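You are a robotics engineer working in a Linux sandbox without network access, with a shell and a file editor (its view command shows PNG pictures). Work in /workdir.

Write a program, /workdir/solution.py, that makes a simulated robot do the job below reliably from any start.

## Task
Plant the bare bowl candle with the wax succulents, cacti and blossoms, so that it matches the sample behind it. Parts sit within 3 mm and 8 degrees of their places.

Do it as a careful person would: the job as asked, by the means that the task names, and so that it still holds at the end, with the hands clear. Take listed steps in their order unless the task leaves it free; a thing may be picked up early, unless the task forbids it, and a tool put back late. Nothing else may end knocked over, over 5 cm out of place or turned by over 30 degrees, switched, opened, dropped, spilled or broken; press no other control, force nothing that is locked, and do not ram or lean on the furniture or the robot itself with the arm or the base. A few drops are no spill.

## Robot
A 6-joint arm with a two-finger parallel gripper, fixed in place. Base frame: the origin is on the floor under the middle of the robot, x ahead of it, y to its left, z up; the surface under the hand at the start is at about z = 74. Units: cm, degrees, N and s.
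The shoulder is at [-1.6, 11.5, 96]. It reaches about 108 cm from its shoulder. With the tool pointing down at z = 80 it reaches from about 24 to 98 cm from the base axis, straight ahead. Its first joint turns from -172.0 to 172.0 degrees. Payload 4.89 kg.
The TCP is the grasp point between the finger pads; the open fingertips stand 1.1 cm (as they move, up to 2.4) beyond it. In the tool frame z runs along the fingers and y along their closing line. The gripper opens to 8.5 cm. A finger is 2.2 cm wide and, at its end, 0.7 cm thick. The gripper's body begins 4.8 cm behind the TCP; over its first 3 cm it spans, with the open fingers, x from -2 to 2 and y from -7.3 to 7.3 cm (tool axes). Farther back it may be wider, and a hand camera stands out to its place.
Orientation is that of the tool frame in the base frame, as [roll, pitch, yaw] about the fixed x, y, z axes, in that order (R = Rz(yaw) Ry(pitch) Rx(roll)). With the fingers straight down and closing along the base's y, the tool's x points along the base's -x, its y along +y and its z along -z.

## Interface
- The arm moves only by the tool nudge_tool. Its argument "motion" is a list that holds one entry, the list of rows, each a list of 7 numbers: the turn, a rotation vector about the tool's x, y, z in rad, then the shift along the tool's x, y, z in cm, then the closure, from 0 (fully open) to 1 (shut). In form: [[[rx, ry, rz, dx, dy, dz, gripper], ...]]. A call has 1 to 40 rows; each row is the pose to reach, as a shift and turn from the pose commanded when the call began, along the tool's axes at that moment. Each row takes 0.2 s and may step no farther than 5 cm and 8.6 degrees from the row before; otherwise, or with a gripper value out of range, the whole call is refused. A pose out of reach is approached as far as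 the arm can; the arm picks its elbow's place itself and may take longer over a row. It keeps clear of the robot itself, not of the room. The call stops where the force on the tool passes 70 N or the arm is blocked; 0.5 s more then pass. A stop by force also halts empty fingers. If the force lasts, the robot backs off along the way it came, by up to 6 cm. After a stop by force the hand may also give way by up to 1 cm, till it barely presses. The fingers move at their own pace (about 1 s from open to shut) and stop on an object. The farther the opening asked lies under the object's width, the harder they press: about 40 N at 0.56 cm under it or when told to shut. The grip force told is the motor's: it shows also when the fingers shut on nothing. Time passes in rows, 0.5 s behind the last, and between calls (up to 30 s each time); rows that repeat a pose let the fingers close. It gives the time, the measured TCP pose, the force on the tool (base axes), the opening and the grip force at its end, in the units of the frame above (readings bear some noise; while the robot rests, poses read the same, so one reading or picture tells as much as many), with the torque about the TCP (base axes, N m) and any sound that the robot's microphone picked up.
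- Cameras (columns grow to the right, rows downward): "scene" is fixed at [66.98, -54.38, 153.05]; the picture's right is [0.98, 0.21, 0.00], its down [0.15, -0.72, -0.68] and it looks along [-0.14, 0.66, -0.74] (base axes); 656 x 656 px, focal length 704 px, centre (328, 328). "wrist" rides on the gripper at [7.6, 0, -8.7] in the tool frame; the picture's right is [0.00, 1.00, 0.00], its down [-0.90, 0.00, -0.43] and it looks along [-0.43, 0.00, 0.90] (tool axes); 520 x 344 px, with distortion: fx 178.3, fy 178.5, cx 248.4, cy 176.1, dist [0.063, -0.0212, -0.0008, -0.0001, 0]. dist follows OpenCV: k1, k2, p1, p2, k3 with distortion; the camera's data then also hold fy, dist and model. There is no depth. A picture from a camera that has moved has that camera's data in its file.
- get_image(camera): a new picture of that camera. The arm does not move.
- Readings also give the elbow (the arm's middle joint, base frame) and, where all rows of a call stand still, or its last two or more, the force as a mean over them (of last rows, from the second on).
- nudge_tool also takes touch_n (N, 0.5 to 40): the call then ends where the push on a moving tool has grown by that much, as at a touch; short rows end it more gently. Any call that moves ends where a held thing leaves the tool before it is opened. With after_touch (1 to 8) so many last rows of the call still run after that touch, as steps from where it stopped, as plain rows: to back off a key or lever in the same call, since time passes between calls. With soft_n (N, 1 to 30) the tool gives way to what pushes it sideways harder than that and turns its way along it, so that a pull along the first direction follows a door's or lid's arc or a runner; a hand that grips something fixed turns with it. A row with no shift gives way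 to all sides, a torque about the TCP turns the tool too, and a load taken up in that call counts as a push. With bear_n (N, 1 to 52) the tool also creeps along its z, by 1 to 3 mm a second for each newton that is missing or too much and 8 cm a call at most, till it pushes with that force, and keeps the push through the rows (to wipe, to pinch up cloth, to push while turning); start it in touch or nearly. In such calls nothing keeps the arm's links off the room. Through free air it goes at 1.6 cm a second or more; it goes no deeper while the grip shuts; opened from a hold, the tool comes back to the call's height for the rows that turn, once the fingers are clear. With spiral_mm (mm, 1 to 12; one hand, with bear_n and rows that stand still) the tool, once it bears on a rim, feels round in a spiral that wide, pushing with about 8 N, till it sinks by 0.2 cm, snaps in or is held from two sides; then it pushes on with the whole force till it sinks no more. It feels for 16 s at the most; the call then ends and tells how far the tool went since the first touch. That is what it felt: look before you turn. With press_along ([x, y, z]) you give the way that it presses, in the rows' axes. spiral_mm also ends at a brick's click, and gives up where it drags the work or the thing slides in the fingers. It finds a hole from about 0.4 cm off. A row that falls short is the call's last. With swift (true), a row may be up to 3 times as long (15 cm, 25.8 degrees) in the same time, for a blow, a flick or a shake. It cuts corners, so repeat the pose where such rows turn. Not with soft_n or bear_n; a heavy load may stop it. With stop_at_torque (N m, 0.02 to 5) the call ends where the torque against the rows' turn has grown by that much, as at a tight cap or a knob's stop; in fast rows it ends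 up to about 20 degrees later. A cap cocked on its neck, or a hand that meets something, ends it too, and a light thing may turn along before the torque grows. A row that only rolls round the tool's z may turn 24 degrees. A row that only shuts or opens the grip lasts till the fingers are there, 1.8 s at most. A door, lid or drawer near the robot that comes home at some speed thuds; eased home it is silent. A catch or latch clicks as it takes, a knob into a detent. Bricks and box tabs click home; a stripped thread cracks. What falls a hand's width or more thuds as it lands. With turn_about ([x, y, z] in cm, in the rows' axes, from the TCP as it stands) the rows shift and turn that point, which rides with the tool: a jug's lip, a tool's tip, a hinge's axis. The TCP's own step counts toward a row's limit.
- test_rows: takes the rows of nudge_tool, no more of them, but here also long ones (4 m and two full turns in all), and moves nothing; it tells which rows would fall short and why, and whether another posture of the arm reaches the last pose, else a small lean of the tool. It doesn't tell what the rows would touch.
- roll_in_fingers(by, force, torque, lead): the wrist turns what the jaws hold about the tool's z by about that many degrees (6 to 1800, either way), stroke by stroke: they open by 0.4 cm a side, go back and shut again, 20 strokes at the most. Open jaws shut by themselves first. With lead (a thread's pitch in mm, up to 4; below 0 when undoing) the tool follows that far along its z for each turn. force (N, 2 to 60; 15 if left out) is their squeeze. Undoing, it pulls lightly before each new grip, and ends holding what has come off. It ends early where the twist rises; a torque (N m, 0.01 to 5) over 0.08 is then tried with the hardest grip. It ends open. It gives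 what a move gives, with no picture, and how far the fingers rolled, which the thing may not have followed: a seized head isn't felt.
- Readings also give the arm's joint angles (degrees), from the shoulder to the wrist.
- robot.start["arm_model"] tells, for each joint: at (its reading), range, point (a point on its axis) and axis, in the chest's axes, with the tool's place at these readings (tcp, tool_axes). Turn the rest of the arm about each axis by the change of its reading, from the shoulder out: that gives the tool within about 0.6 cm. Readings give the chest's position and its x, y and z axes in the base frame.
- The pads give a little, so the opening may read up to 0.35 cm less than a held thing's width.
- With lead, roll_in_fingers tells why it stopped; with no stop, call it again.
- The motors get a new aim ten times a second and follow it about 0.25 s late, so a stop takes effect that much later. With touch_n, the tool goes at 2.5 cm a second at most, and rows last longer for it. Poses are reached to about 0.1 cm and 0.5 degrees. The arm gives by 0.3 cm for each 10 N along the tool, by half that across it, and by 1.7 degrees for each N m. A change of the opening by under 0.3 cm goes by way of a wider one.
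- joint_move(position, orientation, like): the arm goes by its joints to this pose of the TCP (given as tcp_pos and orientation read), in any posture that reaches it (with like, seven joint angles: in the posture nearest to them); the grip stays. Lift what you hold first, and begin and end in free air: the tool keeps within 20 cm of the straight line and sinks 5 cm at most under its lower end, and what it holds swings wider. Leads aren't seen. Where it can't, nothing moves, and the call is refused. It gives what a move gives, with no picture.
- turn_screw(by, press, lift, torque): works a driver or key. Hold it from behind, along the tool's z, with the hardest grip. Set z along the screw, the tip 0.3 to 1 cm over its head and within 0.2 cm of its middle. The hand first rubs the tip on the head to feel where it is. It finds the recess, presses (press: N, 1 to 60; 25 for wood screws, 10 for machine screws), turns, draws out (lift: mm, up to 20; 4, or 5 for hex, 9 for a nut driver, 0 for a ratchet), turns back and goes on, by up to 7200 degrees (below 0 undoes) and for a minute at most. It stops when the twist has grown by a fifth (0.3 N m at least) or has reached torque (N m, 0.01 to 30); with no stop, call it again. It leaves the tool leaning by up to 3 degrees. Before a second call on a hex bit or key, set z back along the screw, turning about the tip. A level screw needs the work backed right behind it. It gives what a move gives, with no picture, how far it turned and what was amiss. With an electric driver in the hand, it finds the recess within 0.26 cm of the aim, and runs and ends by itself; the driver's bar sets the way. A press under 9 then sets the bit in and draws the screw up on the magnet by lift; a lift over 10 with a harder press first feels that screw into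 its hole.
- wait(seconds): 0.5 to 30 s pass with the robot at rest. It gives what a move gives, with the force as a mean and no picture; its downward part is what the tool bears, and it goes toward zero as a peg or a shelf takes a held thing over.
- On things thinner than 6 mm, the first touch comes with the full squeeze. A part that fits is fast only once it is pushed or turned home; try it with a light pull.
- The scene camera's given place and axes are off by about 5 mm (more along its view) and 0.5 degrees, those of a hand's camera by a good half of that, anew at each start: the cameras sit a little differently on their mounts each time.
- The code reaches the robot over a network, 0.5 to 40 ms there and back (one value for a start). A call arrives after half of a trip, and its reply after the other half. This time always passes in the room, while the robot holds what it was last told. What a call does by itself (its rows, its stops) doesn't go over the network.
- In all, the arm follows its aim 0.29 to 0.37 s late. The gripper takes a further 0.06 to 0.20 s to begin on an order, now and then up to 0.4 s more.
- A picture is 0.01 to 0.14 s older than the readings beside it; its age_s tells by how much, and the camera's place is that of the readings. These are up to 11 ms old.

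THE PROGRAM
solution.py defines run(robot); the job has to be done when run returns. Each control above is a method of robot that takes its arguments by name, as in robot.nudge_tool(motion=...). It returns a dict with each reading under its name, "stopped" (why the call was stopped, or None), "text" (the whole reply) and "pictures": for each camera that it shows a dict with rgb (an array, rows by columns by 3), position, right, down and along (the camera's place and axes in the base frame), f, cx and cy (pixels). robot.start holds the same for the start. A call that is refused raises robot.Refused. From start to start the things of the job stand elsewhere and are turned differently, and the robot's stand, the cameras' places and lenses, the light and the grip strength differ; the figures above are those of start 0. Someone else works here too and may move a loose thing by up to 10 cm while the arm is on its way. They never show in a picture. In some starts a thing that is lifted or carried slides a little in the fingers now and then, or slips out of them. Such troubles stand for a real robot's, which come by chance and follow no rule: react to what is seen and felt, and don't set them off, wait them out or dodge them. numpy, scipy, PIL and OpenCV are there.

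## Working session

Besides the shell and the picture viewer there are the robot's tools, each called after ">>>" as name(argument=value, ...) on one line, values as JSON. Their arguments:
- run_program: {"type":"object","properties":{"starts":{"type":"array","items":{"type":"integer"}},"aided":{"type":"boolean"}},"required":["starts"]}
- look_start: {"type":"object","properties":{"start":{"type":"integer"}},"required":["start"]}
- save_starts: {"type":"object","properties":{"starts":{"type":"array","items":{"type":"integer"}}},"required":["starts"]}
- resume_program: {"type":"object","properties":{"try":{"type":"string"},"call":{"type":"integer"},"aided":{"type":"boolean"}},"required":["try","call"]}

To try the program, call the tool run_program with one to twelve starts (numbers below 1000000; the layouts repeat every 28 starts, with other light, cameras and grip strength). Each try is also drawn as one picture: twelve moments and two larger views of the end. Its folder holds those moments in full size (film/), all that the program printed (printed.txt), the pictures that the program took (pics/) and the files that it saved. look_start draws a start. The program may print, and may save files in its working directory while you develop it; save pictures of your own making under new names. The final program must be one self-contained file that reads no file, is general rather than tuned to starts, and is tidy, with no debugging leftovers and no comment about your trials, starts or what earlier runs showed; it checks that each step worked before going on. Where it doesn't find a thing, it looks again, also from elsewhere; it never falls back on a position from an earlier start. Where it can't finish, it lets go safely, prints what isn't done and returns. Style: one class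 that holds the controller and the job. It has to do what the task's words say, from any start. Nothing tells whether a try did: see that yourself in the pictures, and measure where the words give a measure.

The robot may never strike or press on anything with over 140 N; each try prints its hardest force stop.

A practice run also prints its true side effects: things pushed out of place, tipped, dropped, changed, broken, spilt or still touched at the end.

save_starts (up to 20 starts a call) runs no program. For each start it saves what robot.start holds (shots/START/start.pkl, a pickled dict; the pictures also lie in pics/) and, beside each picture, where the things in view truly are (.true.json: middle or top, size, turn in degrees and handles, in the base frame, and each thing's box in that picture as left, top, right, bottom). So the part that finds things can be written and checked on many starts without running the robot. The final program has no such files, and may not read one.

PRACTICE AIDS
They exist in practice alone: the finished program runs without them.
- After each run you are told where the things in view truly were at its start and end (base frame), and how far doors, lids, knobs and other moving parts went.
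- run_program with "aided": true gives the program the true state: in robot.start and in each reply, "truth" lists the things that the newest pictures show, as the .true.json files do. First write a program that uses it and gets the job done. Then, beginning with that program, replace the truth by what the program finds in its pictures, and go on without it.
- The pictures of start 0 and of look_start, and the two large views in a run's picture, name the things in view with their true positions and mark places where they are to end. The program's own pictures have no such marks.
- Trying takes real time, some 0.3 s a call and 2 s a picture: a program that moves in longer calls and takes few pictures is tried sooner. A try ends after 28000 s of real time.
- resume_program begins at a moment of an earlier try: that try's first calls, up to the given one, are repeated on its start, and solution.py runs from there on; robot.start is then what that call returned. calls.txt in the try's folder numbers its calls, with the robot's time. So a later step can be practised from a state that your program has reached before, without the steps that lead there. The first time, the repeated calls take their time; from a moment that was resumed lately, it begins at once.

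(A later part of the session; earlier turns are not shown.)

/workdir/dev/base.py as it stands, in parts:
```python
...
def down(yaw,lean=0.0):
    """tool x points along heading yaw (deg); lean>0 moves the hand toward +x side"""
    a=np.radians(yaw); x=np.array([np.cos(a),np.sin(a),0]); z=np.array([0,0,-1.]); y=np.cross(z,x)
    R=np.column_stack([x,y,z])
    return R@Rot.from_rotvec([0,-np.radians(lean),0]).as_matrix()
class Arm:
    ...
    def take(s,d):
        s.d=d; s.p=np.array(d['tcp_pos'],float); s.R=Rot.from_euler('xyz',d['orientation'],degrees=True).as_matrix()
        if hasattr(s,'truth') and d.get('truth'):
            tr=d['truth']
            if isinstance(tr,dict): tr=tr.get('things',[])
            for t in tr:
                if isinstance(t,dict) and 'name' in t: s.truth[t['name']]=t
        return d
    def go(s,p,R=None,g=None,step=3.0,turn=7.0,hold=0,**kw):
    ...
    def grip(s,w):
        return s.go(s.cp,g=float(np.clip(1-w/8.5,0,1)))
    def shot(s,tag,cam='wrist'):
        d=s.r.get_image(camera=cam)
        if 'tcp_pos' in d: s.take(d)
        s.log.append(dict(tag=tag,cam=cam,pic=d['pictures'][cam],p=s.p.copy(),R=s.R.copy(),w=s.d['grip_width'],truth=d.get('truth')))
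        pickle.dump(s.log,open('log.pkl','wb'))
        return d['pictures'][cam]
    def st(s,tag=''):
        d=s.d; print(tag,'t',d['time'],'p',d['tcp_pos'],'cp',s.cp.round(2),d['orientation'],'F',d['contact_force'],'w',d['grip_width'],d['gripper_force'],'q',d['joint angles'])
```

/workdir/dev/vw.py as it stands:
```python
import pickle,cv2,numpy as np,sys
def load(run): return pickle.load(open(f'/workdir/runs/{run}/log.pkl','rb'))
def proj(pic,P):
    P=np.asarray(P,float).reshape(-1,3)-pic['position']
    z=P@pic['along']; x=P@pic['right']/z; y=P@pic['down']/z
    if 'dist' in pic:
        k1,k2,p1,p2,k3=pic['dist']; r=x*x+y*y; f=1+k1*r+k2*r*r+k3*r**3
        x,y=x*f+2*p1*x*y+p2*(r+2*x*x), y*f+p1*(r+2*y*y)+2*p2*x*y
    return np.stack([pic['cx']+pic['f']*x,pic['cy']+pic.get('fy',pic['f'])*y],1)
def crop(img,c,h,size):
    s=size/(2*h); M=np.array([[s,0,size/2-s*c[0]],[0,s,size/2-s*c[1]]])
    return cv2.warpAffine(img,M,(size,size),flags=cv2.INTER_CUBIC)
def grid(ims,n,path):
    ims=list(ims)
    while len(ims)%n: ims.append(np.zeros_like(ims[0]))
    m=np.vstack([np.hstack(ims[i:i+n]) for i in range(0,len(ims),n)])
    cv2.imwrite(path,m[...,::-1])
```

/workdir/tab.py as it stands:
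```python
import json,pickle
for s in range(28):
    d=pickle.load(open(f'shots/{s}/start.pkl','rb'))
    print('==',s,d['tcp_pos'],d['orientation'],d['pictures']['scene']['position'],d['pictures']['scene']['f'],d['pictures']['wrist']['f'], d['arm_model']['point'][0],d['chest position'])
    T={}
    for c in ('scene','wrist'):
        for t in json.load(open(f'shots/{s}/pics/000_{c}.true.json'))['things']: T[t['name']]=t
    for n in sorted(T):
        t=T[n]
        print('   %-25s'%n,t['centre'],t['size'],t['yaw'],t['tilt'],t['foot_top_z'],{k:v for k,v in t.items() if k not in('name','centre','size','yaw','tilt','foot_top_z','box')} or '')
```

View /tmp/a.png

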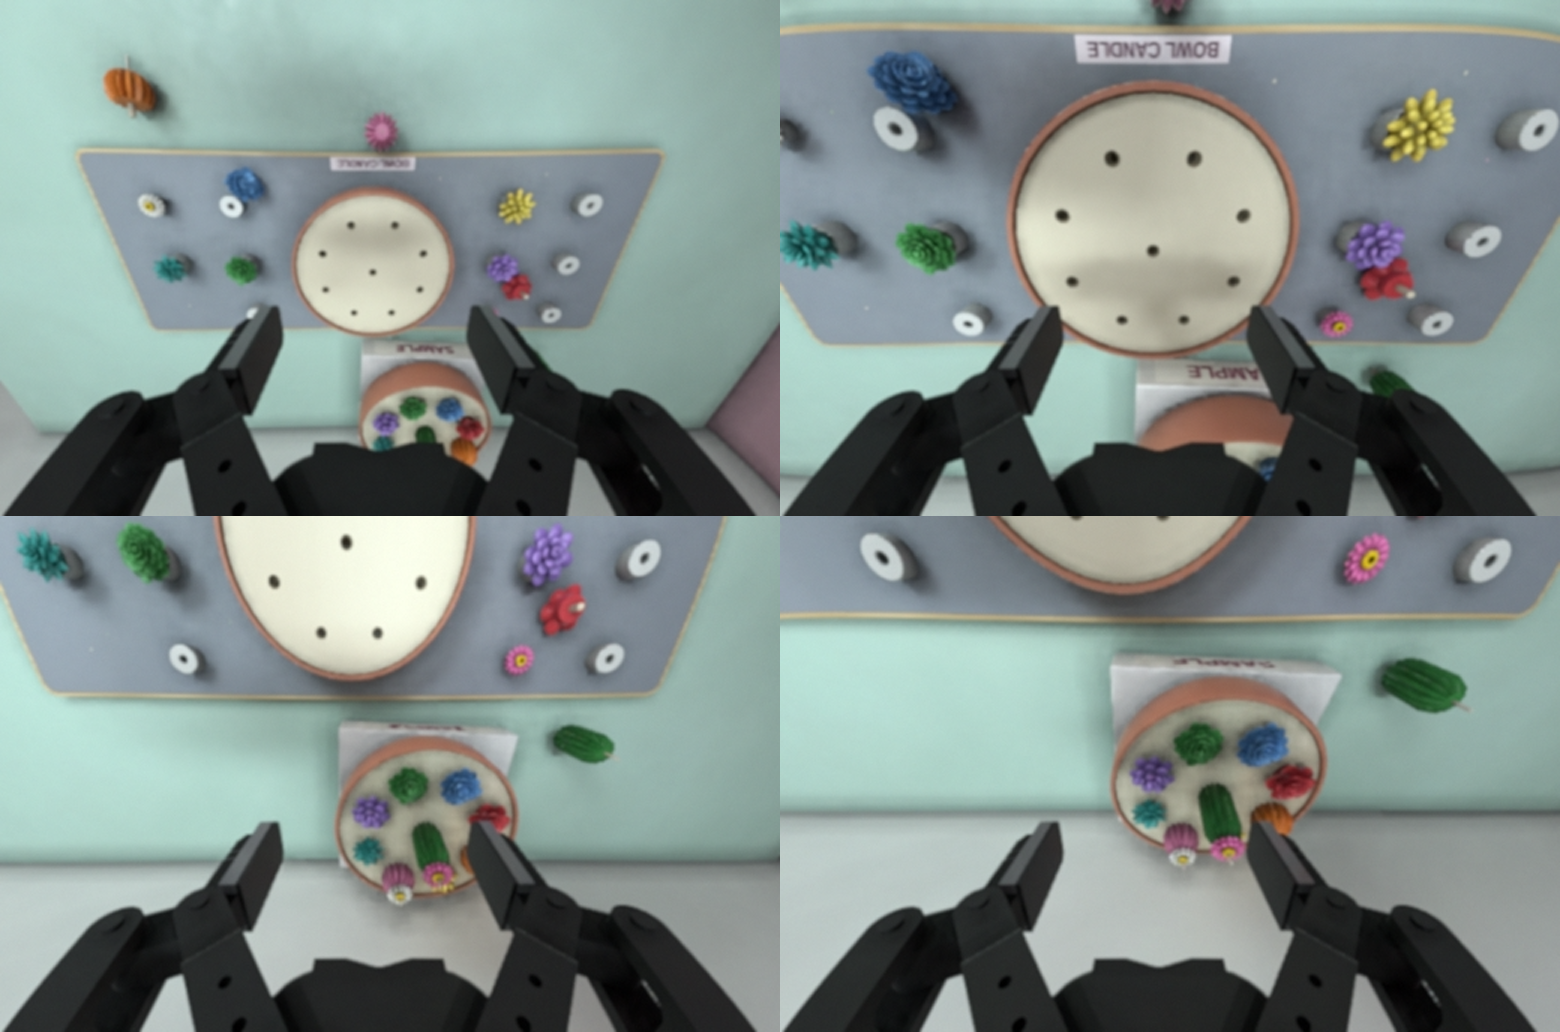

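View /tmp/b.png

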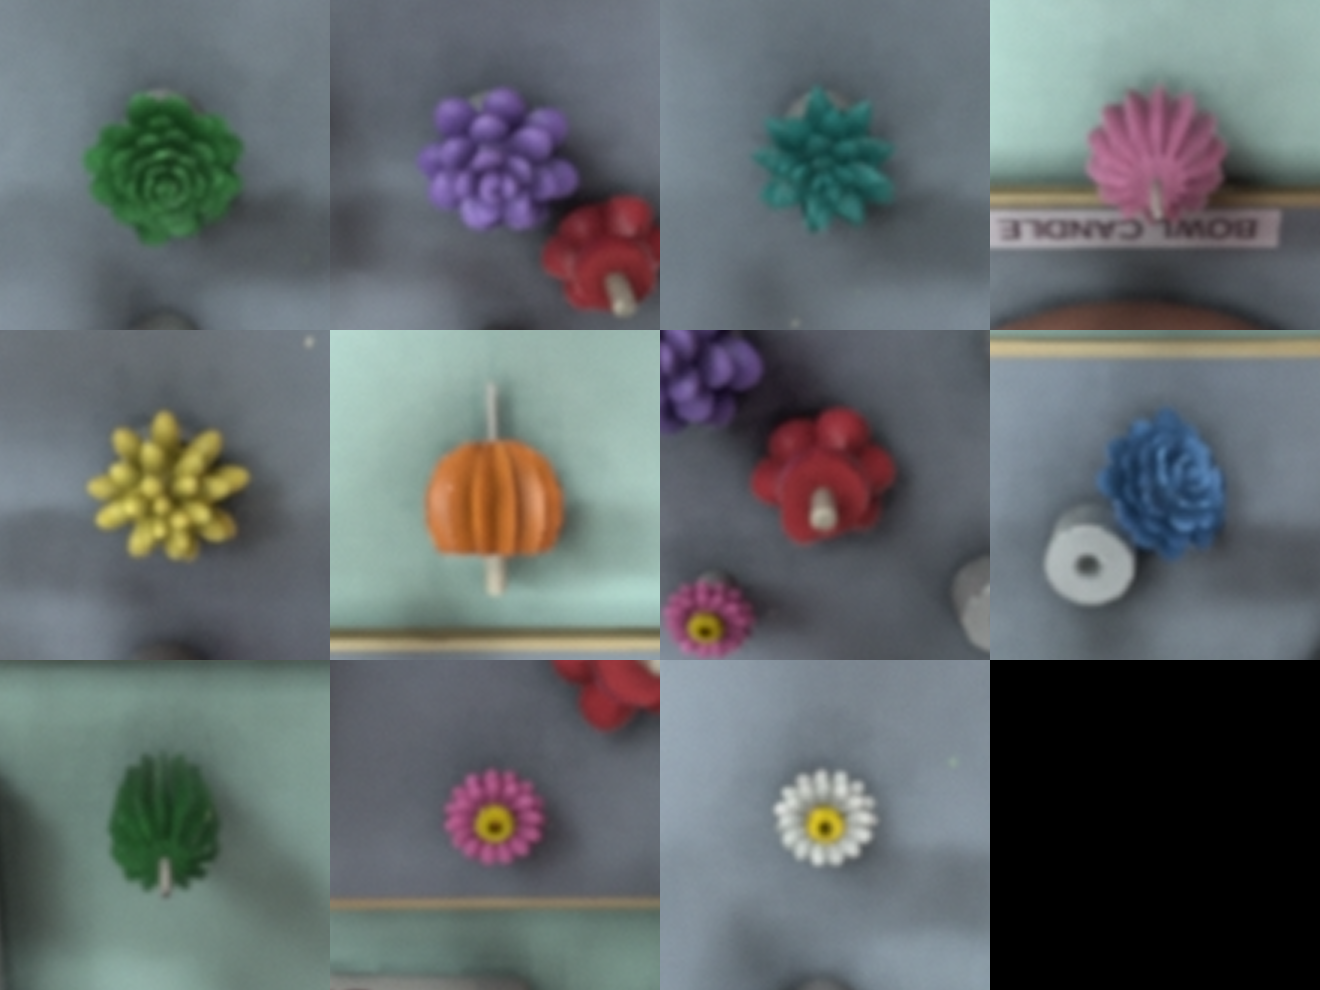

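```bash
cd /workdir; cat >> dev/base.py <<'E'
    def wait(s,t=0.5): return s.take(s.r.wait(seconds=t))
    def exact(s,p,R=None,n=3,tol=0.03):
        p=np.asarray(p,float); R=s.cR if R is None else R
        s.go(p,R,hold=3)
        for i in range(n):
            e=p-s.p
            if np.linalg.norm(e)<tol: break
            s.go(s.cp+e,hold=3)
    def aim(s,target,R,dist):
        cam=np.asarray(target,float)-R@np.array([-0.43,0,0.903])*dist
        s.go(cam-R@np.array([7.6,0,-8.7]),R,hold=3)
E
cat dev/base.py > solution.py; cat >> solution.py <<'E'
def run(robot):
    a=Arm(robot); t0=time.time()
    a.go([62,4,100]); a.st()
    for i in range(4): a.wait(); a.st()
    for i in range(4):
        e=np.array([62,4,100])-a.p; a.go(a.cp+e,hold=3); a.st('corr')
    for i in range(6):
        a.go(a.cp+[0.03,0,0],hold=3); a.st('small')
    for i in range(6):
        a.go(a.cp+[-0.03,0,0],hold=3); a.st('small-')
    print(time.time()-t0)
    print(robot.test_rows(motion=[[[0,0,0,-30,0,20,0],[0,0,0,-36,0,20,0],[0,0,0,-40,0,20,0],[0,0,0,-44,0,20,0],[0,0,0,-48,0,20,0]]]))
    B=[62.8,4,79.3]
    for yaw,lean,d in [(180,0,20),(180,-25,22),(180,25,22),(240,0,20),(290,-20,22),(290,15,22),(120,0,20),(60,-20,22),(60,15,22),(180,0,30)]:
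        a.aim(B,down(yaw,lean),d); a.st(); a.shot('cal'); a.wait(); a.st()
    S=[88.3,11.8,82]
    for yaw,lean,d in [(180,-25,28),(180,-10,26)]:
        a.go([*a.cp[:2],105]); a.aim(S,down(yaw,lean),d); a.st(); a.shot('sample')
    a.shot('scene','scene')
    print(time.time()-t0)
E
```

```text
(no output)
```

>>> run_program(starts=[0,1], aided=true)

```text
start 0: the program ran to its end; ended at 80 s after 59 calls; force stops 0; side effects: none; picture: runs/005_start0/film.png
truly, at the start (base frame, cm): green wax succulent middle [63.3, -13.0, 77.1], turned -90.0 degrees; purple wax succulent middle [63.3, 21.0, 77.0], turned -90.0 degrees; teal wax succulent middle [63.3, -22.0, 77.0], turned -90.0 degrees; pink wax ball cactus middle [47.2, 4.9, 77.0], turned -30.0 degrees; yellow wax succulent middle [55.3, 21.0, 77.0], turned -90.0 degrees; orange wax ball cactus middle [43.5, -20.6, 75.6], turned -35.0 degrees; red wax succulent middle [67.0, 24.5, 76.7], turned -22.0 degrees; blue wax succulent middle [53.1, -11.1, 76.2], turned 13.0 degrees; green wax column cactus middle [79.6, 28.9, 78.6], turned -75.0 degrees; pink wax blossom middle [71.3, 21.0, 76.7], turned -90.0 degrees; white wax blossom middle [55.3, -22.0, 76.7], turned -90.0 degrees
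truly, at the end (base frame, cm): green wax succulent middle [63.3, -13.0, 77.1], turned -90.0 degrees; purple wax succulent middle [63.3, 21.0, 77.0], turned -90.0 degrees; teal wax succulent middle [63.3, -22.0, 77.0], turned -90.0 degrees; pink wax ball cactus middle [47.2, 4.9, 77.0], turned -30.0 degrees; yellow wax succulent middle [55.3, 21.0, 77.0], turned -90.0 degrees; orange wax ball cactus middle [43.5, -20.6, 75.6], turned -35.0 degrees; red wax succulent middle [67.0, 24.5, 76.7], turned -22.0 degrees; blue wax succulent middle [53.1, -11.1, 76.2], turned 13.0 degrees; green wax column cactus middle [79.6, 28.9, 78.6], turned -75.0 degrees; pink wax blossom middle [71.3, 21.0, 76.7], turned -90.0 degrees; white wax blossom middle [55.3, -22.0, 76.7], turned -90.0 degrees; sample bowl candle middle [88.3, 11.8, 81.7], turned -93.0 degrees; bare bowl candle middle [62.8, 4.0, 77.3], turned -90.0 degrees; bowl candle board middle [62.3, 4.0, 75.4], turned -90.0 degrees
6, 7.9, 0.0, 135.9, 168.2, 84.4, -12.5]
 t 44.5 p [62.37, 3.16, 88.73] cp [62.3   3.13 88.66] [180.0, 0.0, -120.0] F [0.4, -0.6, 0.4] w 8.53 0.1 q [-10.5, 18.4, 0.0, 108.3, 126.6, 90.0, -70.5]
 t 45.5 p [62.36, 3.16, 88.73] cp [62.3   3.13 88.66] [-180.0, -0.1, -120.1] F [-0.9, -0.3, 0.2] w 8.53 0.0 q [-10.5, 18.4, 0.0, 108.3, 126.6, 90.0, -70.4]
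 t 48.4 p [62.12, 5.92, 90.49] cp [62.09  5.95 90.43] [-180.0, -20.0, -70.3] F [0.4, 0.8, 0.0] w 8.53 0.0 q [0.3, 17.6, 0.0, 111.0, 135.5, 108.8, -110.5]
 t 49.4 p [62.12, 5.91, 90.49] cp [62.09  5.95 90.43] [-180.0, -20.0, -70.3] F [-0.6, 0.0, 0.1] w 8.53 0.0 q [0.3, 17.6, 0.0, 111.0, 135.5, 108.8, -110.5]
 t 51.7 p [64.47, -0.44, 89.57] cp [64.4 -0.4 89.6] [-179.7, 15.0, -69.8] F [0.0, -0.5, -0.5] w 8.53 0.0 q [-18.7, 22.4, 0.0, 99.4, 112.5, 78.2, -129.9]
 t 52.7 p [64.47, -0.43, 89.57] cp [64.4 -0.4 89.6] [-179.7, 15.0, -69.8] F [0.1, -0.4, 0.0] w 8.53 0.1 q [-18.7, 22.4, 0.0, 99.5, 112.5, 78.2, -129.8]
 t 59.0 p [62.3, 4.87, 88.64] cp [62.3   4.87 88.66] [179.9, 0.3, 120.1] F [-0.1, -0.2, -0.6] w 8.53 0.1 q [-8.7, 18.4, 0.0, 108.4, 127.1, 90.1, 51.2]
 t 60.0 p [62.3, 4.86, 88.64] cp [62.3   4.87 88.66] [179.9, 0.3, 120.1] F [0.3, 0.0, 0.2] w 8.53 0.1 q [-8.7, 18.4, 0.0, 108.4, 127.1, 90.1, 51.2]
 t 63.1 p [61.75, 2.18, 90.51] cp [61.76  2.21 90.43] [-179.9, -19.8, 60.1] F [-0.7, 0.5, 0.1] w 8.53 0.0 q [-20.4, 13.2, 0.0, 115.8, 132.3, 70.4, 100.0]
 t 64.1 p [61.75, 2.18, 90.51] cp [61.76  2.21 90.43] [-179.9, -19.8, 60.1] F [-0.3, -0.3, -0.9] w 8.53 0.1 q [-20.4, 13.2, 0.0, 115.8, 132.3, 70.4, 100.0]
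 t 66.4 p [65.13, 8.2, 89.6] cp [65.14  8.06 89.6 ] [179.7, 14.9, 59.9] F [-0.6, -0.2, 0.2] w 8.53 0.0 q [0.2, 25.9, 0.0, 94.7, 113.2, 103.0, 121.1]
 t 67.4 p [65.13, 8.2, 89.61] cp [65.14  8.06 89.6 ] [179.7, 14.9, 59.9] F [0.2, 0.0, -0.1] w 8.53 0.1 q [0.2, 25.9, 0.0, 94.7, 113.2, 103.0, 121.1]
 t 72.3 p [57.5, 4.02, 97.73] cp [57.5   4.   97.69] [-180.0, -0.1, 179.9] F [-1.0, 0.3, 0.6] w 8.53 0.1 q [-10.6, 5.8, 0.0, 108.8, 114.4, 90.0, -10.5]
 t 73.3 p [57.49, 4.02, 97.73] cp [57.5   4.   97.69] [-180.0, -0.1, 179.9] F [-0.5, -1.1, 0.2] w 8.53 0.1 q [-10.6, 5.8, 0.0, 108.8, 114.4, 90.0, -10.5]
 t 77.4 p [83.74, 10.15, 100.12] cp [91.28 11.8  98.91] [-179.9, -19.2, -180.0] F [-0.3, -0.5, -0.1] w 8.53 0.0 q [-2.2, 65.8, 0.0, 5.2, 51.7, 90.8, -2.0]
 t 80.3 p [80.27, 10.17, 92.83] cp [87.34 11.8  97.18] [179.9, -4.0, 180.0] F [0.2, 0.1, -0.2] w 8.53 0.1 q [-2.5, 40.8, 0.0, 64.8, 101.5, 90.1, -2.5]
64.92246270179749

start 1: the program ran to its end; ended at 78 s after 59 calls; force stops 0; side effects: none; picture: runs/005_start1/film.png
truly, at the start (base frame, cm): green wax succulent middle [63.3, -13.0, 77.1], turned -90.0 degrees; purple wax succulent middle [63.3, 21.0, 77.0], turned -90.0 degrees; teal wax succulent middle [64.5, -19.5, 76.2], turned 85.0 degrees; pink wax ball cactus middle [76.9, 35.5, 77.0], turned 136.0 degrees; yellow wax succulent middle [55.3, 21.0, 77.0], turned -90.0 degrees; orange wax ball cactus middle [71.8, -19.2, 77.9], turned -132.0 degrees; red wax succulent middle [77.9, 24.6, 75.8], turned 66.0 degrees; blue wax succulent middle [55.3, -13.0, 77.1], turned -90.0 degrees; green wax column cactus middle [64.2, 39.9, 78.6], turned 158.0 degrees; pink wax blossom middle [71.3, 21.0, 76.7], turned -90.0 degrees; white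 wax blossom middle [55.3, -22.0, 76.7], turned -90.0 degrees; bare bowl candle middle [62.8, 4.0, 77.3], turned -90.0 degrees; bowl candle board middle [62.3, 4.0, 75.4], turned -90.0 degrees; sample bowl candle middle [87.8, 9.9, 81.7], turned -92.0 degrees
truly, at the end (base frame, cm): green wax succulent middle [63.3, -13.0, 77.1], turned -90.0 degrees; purple wax succulent middle [63.3, 21.0, 77.0], turned -90.0 degrees; teal wax succulent middle [64.5, -19.5, 76.2], turned 85.0 degrees; pink wax ball cactus middle [76.9, 35.5, 77.0], turned 136.0 degrees; yellow wax succulent middle [55.3, 21.0, 77.0], turned -90.0 degrees; orange wax ball cactus middle [71.8, -19.2, 77.9], turned -132.0 degrees; red wax succulent middle [77.9, 24.6, 75.8], turned 66.0 degrees; blue wax succulent middle [55.3, -13.0, 77.1], turned -90.0 degrees; green wax column cactus middle [64.2, 39.9, 78.6], turned 158.0 degrees; pink wax blossom middle [71.3, 21.0, 76.7], turned -90.0 degrees; white wax blossom middle [55.3, -22.0, 76.7], turned -90.0 degrees; sample bowl candle middle [87.8, 9.9, 81.7], turned -92.0 degrees; bare bowl candle middle [62.8, 4.0, 77.3], turned -90.0 degrees; bowl candle board middle [62.3, 4.0, 75.4], turned -90.0 degrees
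 [-13.7, 7.9, 0.0, 135.6, 167.6, 84.3, -12.6]
 t 42.5 p [62.23, 3.19, 88.64] cp [62.3   3.13 88.66] [-179.9, 0.1, -120.3] F [0.1, 0.2, 0.5] w 8.53 0.1 q [-10.5, 18.2, 0.0, 108.6, 126.9, 90.0, -70.2]
 t 43.5 p [62.24, 3.19, 88.64] cp [62.3   3.13 88.66] [-179.9, 0.1, -120.3] F [0.5, -0.2, 0.6] w 8.53 0.1 q [-10.5, 18.2, 0.0, 108.6, 127.0, 90.0, -70.2]
 t 46.4 p [62.11, 5.93, 90.5] cp [62.09  5.95 90.43] [179.8, -20.0, -70.1] F [-0.2, -0.1, 0.5] w 8.53 0.1 q [0.3, 17.6, 0.0, 110.9, 135.3, 108.9, -110.6]
 t 47.4 p [62.11, 5.92, 90.5] cp [62.09  5.95 90.43] [179.8, -20.0, -70.1] F [0.4, 0.4, -0.3] w 8.53 0.1 q [0.3, 17.6, 0.0, 110.9, 135.3, 108.9, -110.6]
 t 49.7 p [64.37, -0.44, 89.86] cp [64.4 -0.4 89.6] [180.0, 14.8, -70.1] F [-0.3, 0.0, -0.4] w 8.53 0.0 q [-18.7, 22.1, 0.0, 99.4, 112.2, 78.4, -129.5]
 t 50.7 p [64.37, -0.44, 89.87] cp [64.4 -0.4 89.6] [180.0, 14.8, -70.1] F [-1.6, -0.4, 0.4] w 8.53 0.0 q [-18.7, 22.1, 0.0, 99.4, 112.2, 78.5, -129.5]
 t 57.0 p [62.32, 4.82, 88.61] cp [62.3   4.87 88.66] [179.8, 0.0, 120.2] F [0.3, 0.5, -0.5] w 8.53 0.0 q [-8.8, 18.5, 0.0, 108.3, 127.0, 89.9, 51.0]
 t 58.0 p [62.32, 4.82, 88.62] cp [62.3   4.87 88.66] [179.8, 0.0, 120.2] F [-0.1, -0.6, 0.2] w 8.53 0.1 q [-8.8, 18.5, 0.0, 108.3, 127.0, 89.9, 51.0]
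 t 61.1 p [61.75, 2.27, 90.44] cp [61.76  2.21 90.43] [-179.8, -19.9, 60.1] F [-0.3, 0.1, -0.5] w 8.53 0.0 q [-20.4, 13.3, 0.0, 115.7, 132.3, 70.3, 100.1]
 t 62.1 p [61.75, 2.27, 90.44] cp [61.76  2.21 90.43] [-179.8, -19.9, 60.1] F [-0.3, -0.5, 0.6] w 8.53 0.0 q [-20.4, 13.3, 0.0, 115.7, 132.3, 70.3, 100.0]
 t 64.4 p [65.12, 8.1, 89.69] cp [65.14  8.06 89.6 ] [179.7, 15.0, 59.9] F [0.0, -0.6, 1.1] w 8.53 0.0 q [0.1, 25.8, 0.0, 94.7, 113.1, 103.0, 121.0]
 t 65.4 p [65.13, 8.1, 89.7] cp [65.14  8.06 89.6 ] [179.7, 14.9, 59.9] F [0.2, 0.5, -0.3] w 8.53 0.0 q [0.1, 25.8, 0.0, 94.7, 113.1, 103.0, 121.0]
 t 70.3 p [57.52, 4.06, 97.6] cp [57.5   4.   97.69] [-180.0, -0.2, 180.0] F [-1.1, -0.7, 0.1] w 8.53 0.1 q [-10.5, 6.0, 0.0, 108.8, 114.6, 90.0, -10.5]
 t 71.3 p [57.52, 4.06, 97.59] cp [57.5   4.   97.69] [-180.0, -0.2, 180.0] F [-0.1, 0.1, 0.1] w 8.53 0.1 q [-10.5, 6.0, 0.0, 108.8, 114.6, 90.0, -10.5]
 t 75.4 p [83.79, 9.95, 100.09] cp [91.28 11.8  98.91] [-179.9, -19.3, -179.9] F [-0.8, 0.6, 1.0] w 8.53 0.1 q [-2.3, 67.0, 0.0, 2.6, 50.3, 90.8, -2.2]
 t 78.4 p [80.42, 9.95, 92.95] cp [87.34 11.8  97.18] [179.9, -4.0, 180.0] F [0.0, -0.1, -0.2] w 8.53 0.1 q [-2.6, 40.8, 0.0, 64.5, 101.3, 90.1, -2.7]
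61.807997941970825
```

```bash
cd /workdir; ls runs; cut -c1-600 runs/005_start0/printed.txt | head -32
```

```text
002_start1
004_start0
005_start0
005_start1
 t 3.7 p [62.07, 3.82, 100.07] cp [ 62.   4. 100.] [179.9, -0.1, 180.0] F [0.4, 1.0, -0.1] w 8.53 0.0 q [-9.9, 10.6, 0.0, 99.6, 110.0, 89.9, -9.9]
 t 4.7 p [62.04, 3.85, 100.09] cp [ 62.   4. 100.] [-180.0, 0.0, 180.0] F [0.1, 0.9, 0.3] w 8.53 0.0 q [-9.9, 10.5, 0.0, 99.7, 110.1, 90.0, -9.9]
 t 5.7 p [62.04, 3.85, 100.09] cp [ 62.   4. 100.] [-180.0, 0.0, 180.0] F [-0.2, -0.6, -0.4] w 8.53 0.1 q [-9.9, 10.5, 0.0, 99.7, 110.1, 90.0, -9.9]
 t 6.7 p [62.04, 3.85, 100.09] cp [ 62.   4. 100.] [-180.0, 0.0, 180.0] F [-0.7, 0.0, 0.3] w 8.53 0.1 q [-9.9, 10.5, 0.0, 99.7, 110.1, 90.0, -9.9]
 t 7.7 p [62.04, 3.85, 100.09] cp [ 62.   4. 100.] [-180.0, 0.0, 180.0] F [0.2, 0.1, 0.6] w 8.53 0.0 q [-9.9, 10.5, 0.0, 99.7, 110.1, 90.0, -9.9]
corr t 9.2 p [61.98, 4.06, 100.0] cp [61.96  4.15 99.91] [-180.0, 0.0, 180.0] F [-0.1, -0.1, 0.4] w 8.53 0.1 q [-9.7, 10.5, 0.0, 99.8, 110.3, 90.0, -9.7]
corr t 10.7 p [61.98, 4.06, 100.0] cp [61.98  4.09 99.91] [-180.0, 0.0, 180.0] F [0.0, -0.6, -0.6] w 8.53 0.0 q [-9.7, 10.5, 0.0, 99.8, 110.3, 90.0, -9.7]
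corr t 12.1 p [62.01, 3.99, 99.92] cp [62.    4.03 99.91] [-180.0, 0.0, 180.0] F [0.4, -0.2, 0.0] w 8.53 0.0 q [-9.7, 10.5, 0.0, 99.9, 110.4, 90.0, -9.7]
corr t 13.6 p [62.01, 3.99, 99.92] cp [61.99  4.04 99.99] [-180.0, 0.0, 180.0] F [-0.6, 0.4, -0.4] w 8.53 0.1 q [-9.7, 10.5, 0.0, 99.9, 110.4, 90.0, -9.7]
small t 15.0 p [62.01, 3.99, 99.92] cp [62.02  4.04 99.99] [-180.0, 0.0, 180.0] F [1.3, -0.9, -0.1] w 8.53 0.0 q [-9.7, 10.5, 0.0, 99.9, 110.4, 90.0, -9.7]
small t 16.5 p [61.98, 4.09, 100.02] cp [62.05  4.04 99.99] [-180.0, 0.0, 180.0] F [0.1, 0.4, 0.3] w 8.53 0.1 q [-9.6, 10.5, 0.0, 99.8, 110.3, 90.0, -9.6]
small t 18.0 p [62.08, 4.11, 100.01] cp [62.08  4.04 99.99] [-180.0, 0.0, 180.0] F [0.3, 0.3, 0.4] w 8.53 0.0 q [-9.6, 10.6, 0.0, 99.6, 110.2, 90.0, -9.6]
small t 19.4 p [62.1, 4.0, 100.01] cp [62.11  4.04 99.99] [-180.0, 0.0, 180.0] F [0.2, 0.8, -0.3] w 8.53 0.0 q [-9.7, 10.6, 0.0, 99.6, 110.2, 90.0, -9.7]
small t 20.9 p [62.18, 4.03, 100.02] cp [62.14  4.04 99.99] [-180.0, 0.0, 180.0] F [-0.2, 0.2, 0.2] w 8.53 0.0 q [-9.7, 10.8, 0.0, 99.4, 110.2, 90.0, -9.7]
small t 22.4 p [62.18, 4.03, 100.02] cp [62.17  4.04 99.99] [-180.0, 0.0, 180.0] F [-0.2, -1.1, 0.2] w 8.53 0.1 q [-9.7, 10.8, 0.0, 99.4, 110.2, 90.0, -9.7]
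small- t 23.8 p [62.18, 4.03, 100.02] cp [62.14  4.04 99.99] [-180.0, 0.0, 180.0] F [0.4, 0.0, 0.3] w 8.53 0.1 q [-9.7, 10.8, 0.0, 99.4, 110.2, 90.0, -9.7]
small- t 25.3 p [62.11, 4.0, 100.0] cp [62.11  4.04 99.99] [-180.0, 0.0, 180.0] F [-0.4, 0.6, -0.2] w 8.53 0.1 q [-9.7, 10.6, 0.0, 99.6, 110.2, 90.0, -9.7]
small- t 26.7 p [62.11, 4.0, 100.0] cp [62.08  4.04 99.99] [-180.0, 0.0, 180.0] F [0.9, 0.4, -0.2] w 8.53 0.2 q [-9.7, 10.6, 0.0, 99.6, 110.2, 90.0, -9.7]
small- t 28.2 p [62.08, 4.12, 100.0] cp [62.05  4.04 99.99] [-180.0, 0.0, 180.0] F [0.0, 0.0, 0.1] w 8.53 0.0 q [-9.6, 10.6, 0.0, 99.6, 110.2, 90.0, -9.6]
small- t 29.7 p [62.0, 4.08, 100.01] cp [62.02  4.04 99.99] [-180.0, 0.0, 180.0] F [-0.4, -0.2, -0.1] w 8.53 0.1 q [-9.6, 10.5, 0.0, 99.8, 110.3, 90.0, -9.6]
small- t 31.1 p [62.0, 4.08, 100.01] cp [61.99  4.04 99.99] [-180.0, 0.0, 180.0] F [0.3, -0.4, -0.4] w 8.53 0.0 q [-9.6, 10.5, 0.0, 99.8, 110.3, 90.0, -9.6]
21.685503721237183
{'stopped': None, 'text': 'would fall short: row 3, 4, 5 (row 3: joint 3 at its end (1 is at the shoulder); short by 3.8 cm and 0.0 degrees; no clear posture reaches the last pose from here)', 'would fall short': 'row 3, 4, 5 (row 3: joint 3 at its end (1 is at the shoulder); short by 3.8 cm and 0.0 degrees; no clear posture reaches the last pose from here)', 'truth': [{'name': 'green wax succulent', 'centre': [63.3, -13.0, 77.1], 'size': [3.6, 3.6, 3.5], 'yaw': -90.0, 'tilt': 0, 'foot_top_z': [75.3, 78.8]}, {'name': 'purple wax succulent', 'centre': [63.3, 21.0, 77.0], 'size': [3.6, 3.6, 3.5]
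 t 33.2 p [61.82, 3.94, 88.71] cp [61.8   4.   88.66] [-180.0, 0.0, 180.0] F [-0.7, 0.3, 0.4] w 8.53 0.1 q [-9.8, 17.8, 0.0, 109.1, 126.9, 90.0, -9.8]
 t 34.2 p [61.82, 3.94, 88.71] cp [61.8   4.   88.66] [-180.0, 0.0, 180.0] F [0.8, -0.6, -0.5] w 8.53 0.1 q [-9.8, 17.8, 0.0, 109.1, 126.9, 90.0, -9.8]
 t 36.3 p [65.82, 3.91, 90.26] cp [65.83  4.   90.21] [-179.8, -24.9, 179.9] F [0.4, -0.8, -0.2] w 8.53 0.1 q [-7.8, 33.6, 0.0, 78.9, 87.9, 93.4, -7.0]
 t 37.3 p [65.82, 3.91, 90.26] cp [65.83  4.   90.21] [-179.8, -24.9, 179.9] F [-0.2, 0.4, -0.3] w 8.53 0.0 q [-7.8, 33.6, 0.0, 78.9, 87.9, 93.4, -7.0]
 t 40.2 p [56.4, 4.02, 88.64] cp [56.4   4.   88.63] [-179.9, 25.0, -179.9] F [-0.1, 0.2, -0.1] w 8.53 0.0 q [-13.6, 7.9, 0.0, 135.9, 168.2, 84.4, -12.5]
 t 41.2 p [56.4, 4.02, 88.64] cp [56.4   4.   88.63] [-179.9, 25.0, -179.9] F [0.2, -0.1, -0.2] w 8.53 0.1 q [-13.6, 7.9, 0.0, 135.9, 168.2, 84.4, -12.5]
 t 44.5 p [62.37, 3.16, 88.73] cp [62.3   3.13 88.66] [180.0, 0.0, -120.0] F [0.4, -0.6, 0.4] w 8.53 0.1 q [-10.5, 18.4, 0.0, 108.3, 126.6, 90.0, -70.5]
 t 45.5 p [62.36, 3.16, 88.73] cp [62.3   3.13 88.66] [-180.0, -0.1, -120.1] F [-0.9, -0.3, 0.2] w 8.53 0.0 q [-10.5, 18.4, 0.0, 108.3, 126.6, 90.0, -70.4]
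 t 48.4 p [62.12, 5.92, 90.49] cp [62.09  5.95 90.43] [-180.0, -20.0, -70.3] F [0.4, 0.8, 0.0] w 8.53 0.0 q [0.3, 17.6, 0.0, 111.0, 135.5, 108.8, -110.5]
```

```bash
cd /workdir; cat > /tmp/cal.py <<'E'
import sys; sys.path.insert(0,'/workdir/dev')
from vw import *
from scipy.optimize import least_squares
from scipy.spatial.transform import Rotation as Rot
def spots(pic,P):
    g=pic['rgb'].astype(np.float32).mean(2); out=[]
    for p in P:
        c=proj(pic,p)[0]; d=np.linalg.norm(p-pic['position']); r=int(178*0.8/d)+2
        for it in range(3):
            x,y=int(round(c[0])),int(round(c[1]))
            w=g[y-r:y+r+1,x-r:x+r+1]
            if w.shape!=(2*r+1,2*r+1): c=None;break
            bg=np.median(w); k=np.clip(bg-w-0.25*(bg-w.min()),0,None)
            yy,xx=np.mgrid[-r:r+1,-r:r+1]
            c=np.array([x+(k*xx).sum()/k.sum(),y+(k*yy).sum()/k.sum()])
        if c is not None and (np.percentile(np.r_[w[0],w[-1],w[:,0],w[:,-1]],3)<0.75*bg or w.min()>0.7*bg): c=None
        out.append(c if c is not None else [np.nan,np.nan])
    return np.array(out)
def holes(x):
    a=np.radians(22.5+45*np.arange(8))+x[3]
    return np.vstack([[x[0],x[1],x[2]],np.c_[x[0]+x[4]*np.cos(a),x[1]+x[4]*np.sin(a),np.full(8,x[2])]])
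def cor(pic,c,intr=None):
    C=np.column_stack([pic['right'],pic['down'],pic['along']]); q=dict(pic)
    q['position']=pic['position']+C@c[:3]; C=C@Rot.from_rotvec(c[3:6]).as_matrix()
    q['right'],q['down'],q['along']=C.T
    if intr is not None: q['f']=pic['f']*(1+intr[0]); q['fy']=pic['fy']*(1+intr[0]); q['cx']+=intr[1]; q['cy']+=intr[2]; q['dist']=pic['dist']+[intr[3],intr[4],0,0,0]
    return q
if __name__=='__main__':
  for run in ('005_start0','005_start1'):
    L=[l for l in load(run) if l['tag']=='cal']
    for l in L[:3]:
        C=np.column_stack([l['pic']['right'],l['pic']['down'],l['pic']['along']])
        print((l['R'].T@(l['pic']['position']-l['p'])).round(3),(l['R'].T@C).round(4).T.ravel())
    x0=np.array([62.8,4,79.3,0,6.5]); obs=[spots(l['pic'],holes(x0)) for l in L]
    print([int(np.isfinite(o[:,0]).sum()) for o in obs])
    for free in (0,1):
        def res(x):
            r=np.concatenate([(proj(cor(l['pic'],x[5:11],x[11:] if free else None),holes(x))-o).ravel() for l,o in zip(L,obs)])
            return r[np.isfinite(r)]
        s=least_squares(res,np.r_[x0,np.zeros(6+5*free)],loss='soft_l1',f_scale=0.3)
        print(s.x.round(4),'rms',np.sqrt(np.mean(s.fun**2)).round(3),np.abs(s.fun).max().round(2))
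        print('  sd',(np.sqrt(np.diag(np.linalg.inv(s.jac.T@s.jac)))*0.1).round(4))
E
python3 /tmp/cal.py
```

```text
[ 7.63 -0.03 -8.64] [-3.000e-04  1.000e+00  2.000e-03 -9.035e-01  6.000e-04 -4.287e-01
 -4.287e-01 -1.800e-03  9.035e-01]
[ 7.632 -0.056 -8.651] [-8.000e-04  1.000e+00  1.500e-03 -9.032e-01 -2.000e-04 -4.290e-01
 -4.290e-01 -1.700e-03  9.033e-01]
[ 7.65  -0.037 -8.654] [ 8.000e-04  1.000e+00  2.500e-03 -9.037e-01  1.800e-03 -4.281e-01
 -4.281e-01 -2.000e-03  9.037e-01]
[9, 9, 8, 9, 9, 9, 9, 9, 9, 9]
[ 6.27595e+01  3.91140e+00  7.92478e+01  1.70000e-03  6.58670e+00
 -1.85800e-01  8.66000e-02 -1.91200e-01 -2.00000e-03  7.80000e-03
 -2.00000e-04] rms 0.12 0.37
  sd [0.0016 0.0016 0.0059 0.0015 0.0181 0.0123 0.0123 0.0602 0.0005 0.0005
 0.0015]
[ 6.27595e+01  3.91150e+00  7.92423e+01  1.00000e-03  6.55320e+00
 -1.84700e-01  8.81000e-02 -2.24100e-01 -4.00000e-03  5.40000e-03
  5.00000e-04  4.60000e-03 -4.41600e-01  3.89400e-01  4.98000e-02
 -2.43600e-01] rms 0.119 0.37
  sd [0.0016 0.0015 0.0077 0.0015 0.0414 0.0123 0.0139 0.1091 0.0025 0.0014
 0.0015 0.0056 0.2427 0.4593 0.0747 0.4107]
[ 7.63  0.04 -8.66] [-9.000e-04  1.000e+00 -1.200e-03 -9.027e-01 -1.400e-03 -4.303e-01
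 -4.303e-01  7.000e-04  9.027e-01]
[ 7.627  0.03  -8.664] [-1.000e-04  1.000e+00 -1.500e-03 -9.027e-01 -7.000e-04 -4.302e-01
 -4.302e-01  1.300e-03  9.027e-01]
[ 7.631  0.038 -8.66 ] [-7.000e-04  1.000e+00 -9.000e-04 -9.029e-01 -9.000e-04 -4.301e-01
 -4.301e-01  5.000e-04  9.029e-01]
[9, 9, 9, 9, 9, 9, 9, 9, 9, 9]
[ 6.28019e+01  4.04320e+00  7.92440e+01  4.00000e-04  6.61050e+00
  1.57400e-01 -3.71100e-01  1.46700e-01 -2.70000e-03 -9.00000e-04
 -2.80000e-03] rms 0.092 0.28
  sd [0.0015 0.0015 0.0054 0.0014 0.0174 0.012  0.011  0.0562 0.0005 0.0005
 0.0013]
[ 6.28016e+01  4.04310e+00  7.92479e+01 -3.00000e-04  6.61660e+00
  1.58500e-01 -3.75100e-01  2.74200e-01  0.00000e+00 -3.10000e-03
 -2.10000e-03 -6.40000e-03 -4.22600e-01 -5.42600e-01  3.14000e-02
 -4.05800e-01] rms 0.088 0.26
  sd [0.0015 0.0015 0.0064 0.0014 0.0372 0.012  0.0116 0.0964 0.0025 0.0015
 0.0014 0.0055 0.2566 0.4598 0.0786 0.4433]
```

```bash
cd /workdir
cat >> dev/base.py <<'E'
    def tr(s,n):
        t=s.truth.get(n); return (t['centre'],t['yaw'],t['tilt']) if t else None
    def s2(s,tag='',n=None):
        d=s.d; print(tag,d['tcp_pos'],'F',d['contact_force'],'w',d['grip_width'],d['gripper_force'],s.tr(n) if n else '', *[f'{k}={v}' for k,v in d.items() if k not in KNOWN])
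KNOWN=['stopped', 'text', 'time', 'tcp_pos', 'orientation', 'contact_force', 'ft_torque', 'grip_width', 'gripper_force', 'joint angles', 'elbow', "joints allow a turn about the tool's z of", 'chest position', 'chest axes', 'truth', 'pictures']
E
cat dev/base.py > solution.py; cat >> solution.py <<'E'
def run(robot):
    a=Arm(robot)
    B=np.array([62.76,3.91]); H=lambda k: B+6.6*np.array([np.cos(np.radians(22.5+45*k)),np.sin(np.radians(22.5+45*k))])
    a.go([60,0,95]); a.shot('o')
    for n,k,off,under in [('green wax succulent',4,0,0.1),('teal wax succulent',6,0.15,0.3),('purple wax succulent',2,0.3,0.56),('yellow wax succulent',0,0.0,1.0)]:
        c=np.array(a.truth[n]['centre'])-[0.04,0.05,0]
        a.go([*a.cp[:2],88]); a.go([c[0],c[1],88],g=1-5/8.5); a.exact([c[0],c[1],79.4]); a.shot('pre'); a.s2('pre',n)
        for w in (4.0,3.7,3.6-under):
            a.grip(w); a.go(a.cp,hold=2); a.s2(f'w{w}',n)
        a.go(a.cp+[0,0,1],step=0.5,hold=2); a.s2('lift1',n)
        a.go([*a.cp[:2],88]); a.shot('held'); a.s2('held',n)
        h=H(k)+[off,0]
        a.go([*h,88]); a.exact([*h,83.8]); a.shot('above'); a.s2('above',n)
        for i in range(9):
            a.go(a.cp-[0,0,0.3],hold=2); a.s2('dn',n)
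            if abs(a.d['contact_force'][2])>15: break
        if a.p[2]>82.3:
            a.go(a.cp+[0,0,0.6],hold=2)
            o=a.go(a.cp,hold=1,bear_n=12,spiral_mm=5); a.s2('spiral',n); print(o['text'][-400:])
        a.go(a.cp+[0,0,0.6],hold=2); a.s2('pull',n)
        a.go(a.cp+[0,0,0.3],hold=2); a.s2('pull',n)
        a.go(a.cp-[0,0,1.5],step=0.2,touch_n=10); a.s2('push',n)
        a.grip(5); a.go([*a.cp[:2],86]); a.shot('done'); a.s2('done',n)
    print('\n'*40)
E
```

```text
(no output)
```

>>> run_program(starts=[0], aided=true)

```text
start 0: the program ran to its end; ended at 188 s after 146 calls; force stops 0; side effects: none; picture: runs/006_start0/film.png
truly, at the start (base frame, cm): green wax succulent middle [63.3, -13.0, 77.1], turned -90.0 degrees; purple wax succulent middle [63.3, 21.0, 77.0], turned -90.0 degrees; teal wax succulent middle [63.3, -22.0, 77.0], turned -90.0 degrees; pink wax ball cactus middle [47.2, 4.9, 77.0], turned -30.0 degrees; yellow wax succulent middle [55.3, 21.0, 77.0], turned -90.0 degrees; orange wax ball cactus middle [43.5, -20.6, 75.6], turned -35.0 degrees; red wax succulent middle [67.0, 24.5, 76.7], turned -22.0 degrees; blue wax succulent middle [53.1, -11.1, 76.2], turned 13.0 degrees; green wax column cactus middle [79.6, 28.9, 78.6], turned -75.0 degrees; pink wax blossom middle [71.3, 21.0, 76.7], turned -90.0 degrees; white wax blossom middle [55.3, -22.0, 76.7], turned -90.0 degrees
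truly, at the end (base frame, cm): green wax succulent middle [56.7, 1.4, 79.8], turned -89.0 degrees; purple wax succulent middle [60.4, 10.1, 79.7], turned -90.0 degrees; teal wax succulent middle [65.3, -2.2, 79.7], turned -90.0 degrees; pink wax ball cactus middle [47.2, 4.9, 77.0], turned -30.0 degrees; yellow wax succulent middle [68.9, 6.4, 79.7], turned -90.0 degrees; orange wax ball cactus middle [43.5, -20.6, 75.6], turned -35.0 degrees; red wax succulent middle [67.1, 24.4, 76.7], turned -22.0 degrees; blue wax succulent middle [53.1, -11.1, 76.2], turned 13.0 degrees; green wax column cactus middle [79.6, 28.9, 78.6], turned -75.0 degrees; pink wax blossom middle [71.3, 21.0, 76.7], turned -90.0 degrees; white wax blossom middle [55.3, -22.0, 76.7], turned -90.0 degrees; bare bowl candle middle [62.8, 4.0, 77.3], turned -90.0 degrees; bowl candle board middle [62.3, 4.0, 75.4], turned -90.0 degrees; sample bowl candle middle [88.3, 11.8, 81.7], turned -93.0 degrees
], -90.0, 0)
pre [55.22, 20.94, 79.36] F [0.9, 1.1, 0.7] w 5.05 0.0 ([55.3, 21.0, 77.0], -90.0, 0) mean force=[-0.24, -0.02, 0.34]
w4.0 [55.32, 20.97, 79.36] F [0.5, -0.2, 0.3] w 4.04 0.1 ([55.3, 21.0, 77.0], -90.0, 0) mean force=[-0.19, -0.04, -0.01]
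w3.7 [55.32, 20.97, 79.36] F [-0.3, -0.2, -0.4] w 3.73 0.1 ([55.3, 21.0, 77.0], -90.0, 0) mean force=[-0.11, 0.05, 0.16]
w2.6 [55.31, 20.97, 79.37] F [-0.2, 0.4, -0.1] w 3.55 39.3 ([55.3, 21.0, 77.0], -90.0, 1) mean force=[0.01, 0.12, 0.02]
lift1 [55.26, 21.06, 80.3] F [1.4, -1.1, -0.7] w 3.55 39.1 ([55.3, 21.0, 78.0], -90.0, 1) mean force=[1.0, -0.24, -0.18]
held [55.23, 21.08, 88.05] F [-0.6, 0.9, -0.7] w 3.55 39.1 ([55.3, 21.1, 85.7], -90.0, 1)
above [68.86, 6.4, 83.83] F [0.6, 0.2, -0.1] w 3.55 39.2 ([68.9, 6.4, 81.5], -90.0, 1) mean force=[0.23, -0.02, -0.27]
dn [68.87, 6.43, 83.54] F [-0.1, 0.5, 0.6] w 3.55 39.3 ([68.9, 6.4, 81.2], -90.0, 1) mean force=[0.09, 0.01, -0.2]
dn [68.88, 6.43, 83.24] F [-0.2, 0.5, 0.8] w 3.55 39.0 ([68.9, 6.4, 80.9], -90.0, 1) mean force=[0.13, -0.15, -0.25]
dn [68.94, 6.43, 82.87] F [1.1, 3.5, -0.5] w 3.55 38.8 ([68.9, 6.4, 80.5], -90.0, 1) mean force=[-0.11, 2.54, 3.69]
dn [68.9, 6.45, 82.63] F [1.3, 3.5, 0.8] w 3.55 38.9 ([68.9, 6.4, 80.3], -90.0, 1) mean force=[0.92, 3.01, 1.03]
dn [68.89, 6.47, 82.4] F [1.3, 1.1, 1.3] w 3.55 39.1 ([68.9, 6.4, 80.1], -90.0, 1) mean force=[2.51, 1.22, 0.89]
dn [68.89, 6.44, 82.07] F [1.9, 3.4, 1.6] w 3.55 39.4 ([68.9, 6.4, 79.7], -90.0, 1) mean force=[2.3, 2.99, 1.4]
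dn [68.89, 6.44, 82.06] F [1.3, 3.3, 6.7] w 3.55 39.6 ([68.9, 6.4, 79.7], -90.0, 1) mean force=[1.24, 3.51, 6.25]
dn [68.9, 6.44, 82.05] F [-1.7, 3.7, 15.2] w 3.55 38.9 ([68.9, 6.4, 79.7], -90.0, 1) mean force=[-1.58, 4.04, 15.4]
pull [68.92, 6.43, 82.06] F [-1.1, 1.4, 3.9] w 3.55 39.1 ([68.9, 6.4, 79.7], -90.0, 1) mean force=[-0.97, 2.74, 3.77]
pull [68.92, 6.44, 82.25] F [-0.1, 0.5, -1.0] w 3.55 39.7 ([68.9, 6.4, 79.9], -90.0, 1) mean force=[-0.02, 0.75, -0.31]
  stopped: stopped in row 5: the force on the tool changed by as much as was asked; the commanded pose now lies on the row's line, as far along as the tool got
push [68.9, 6.46, 82.08] F [0.4, -0.6, -0.4] w 3.55 38.9 ([68.9, 6.4, 79.7], -90.0, 1) stopped in row 5=the force on the tool changed by as much as was asked; the commanded pose now lies on the row's line, as far along as the tool got
done [68.94, 6.36, 85.89] F [-0.8, -0.2, 0.4] w 4.99 0.2 ([68.9, 6.4, 79.7], -90.0, 0)
```

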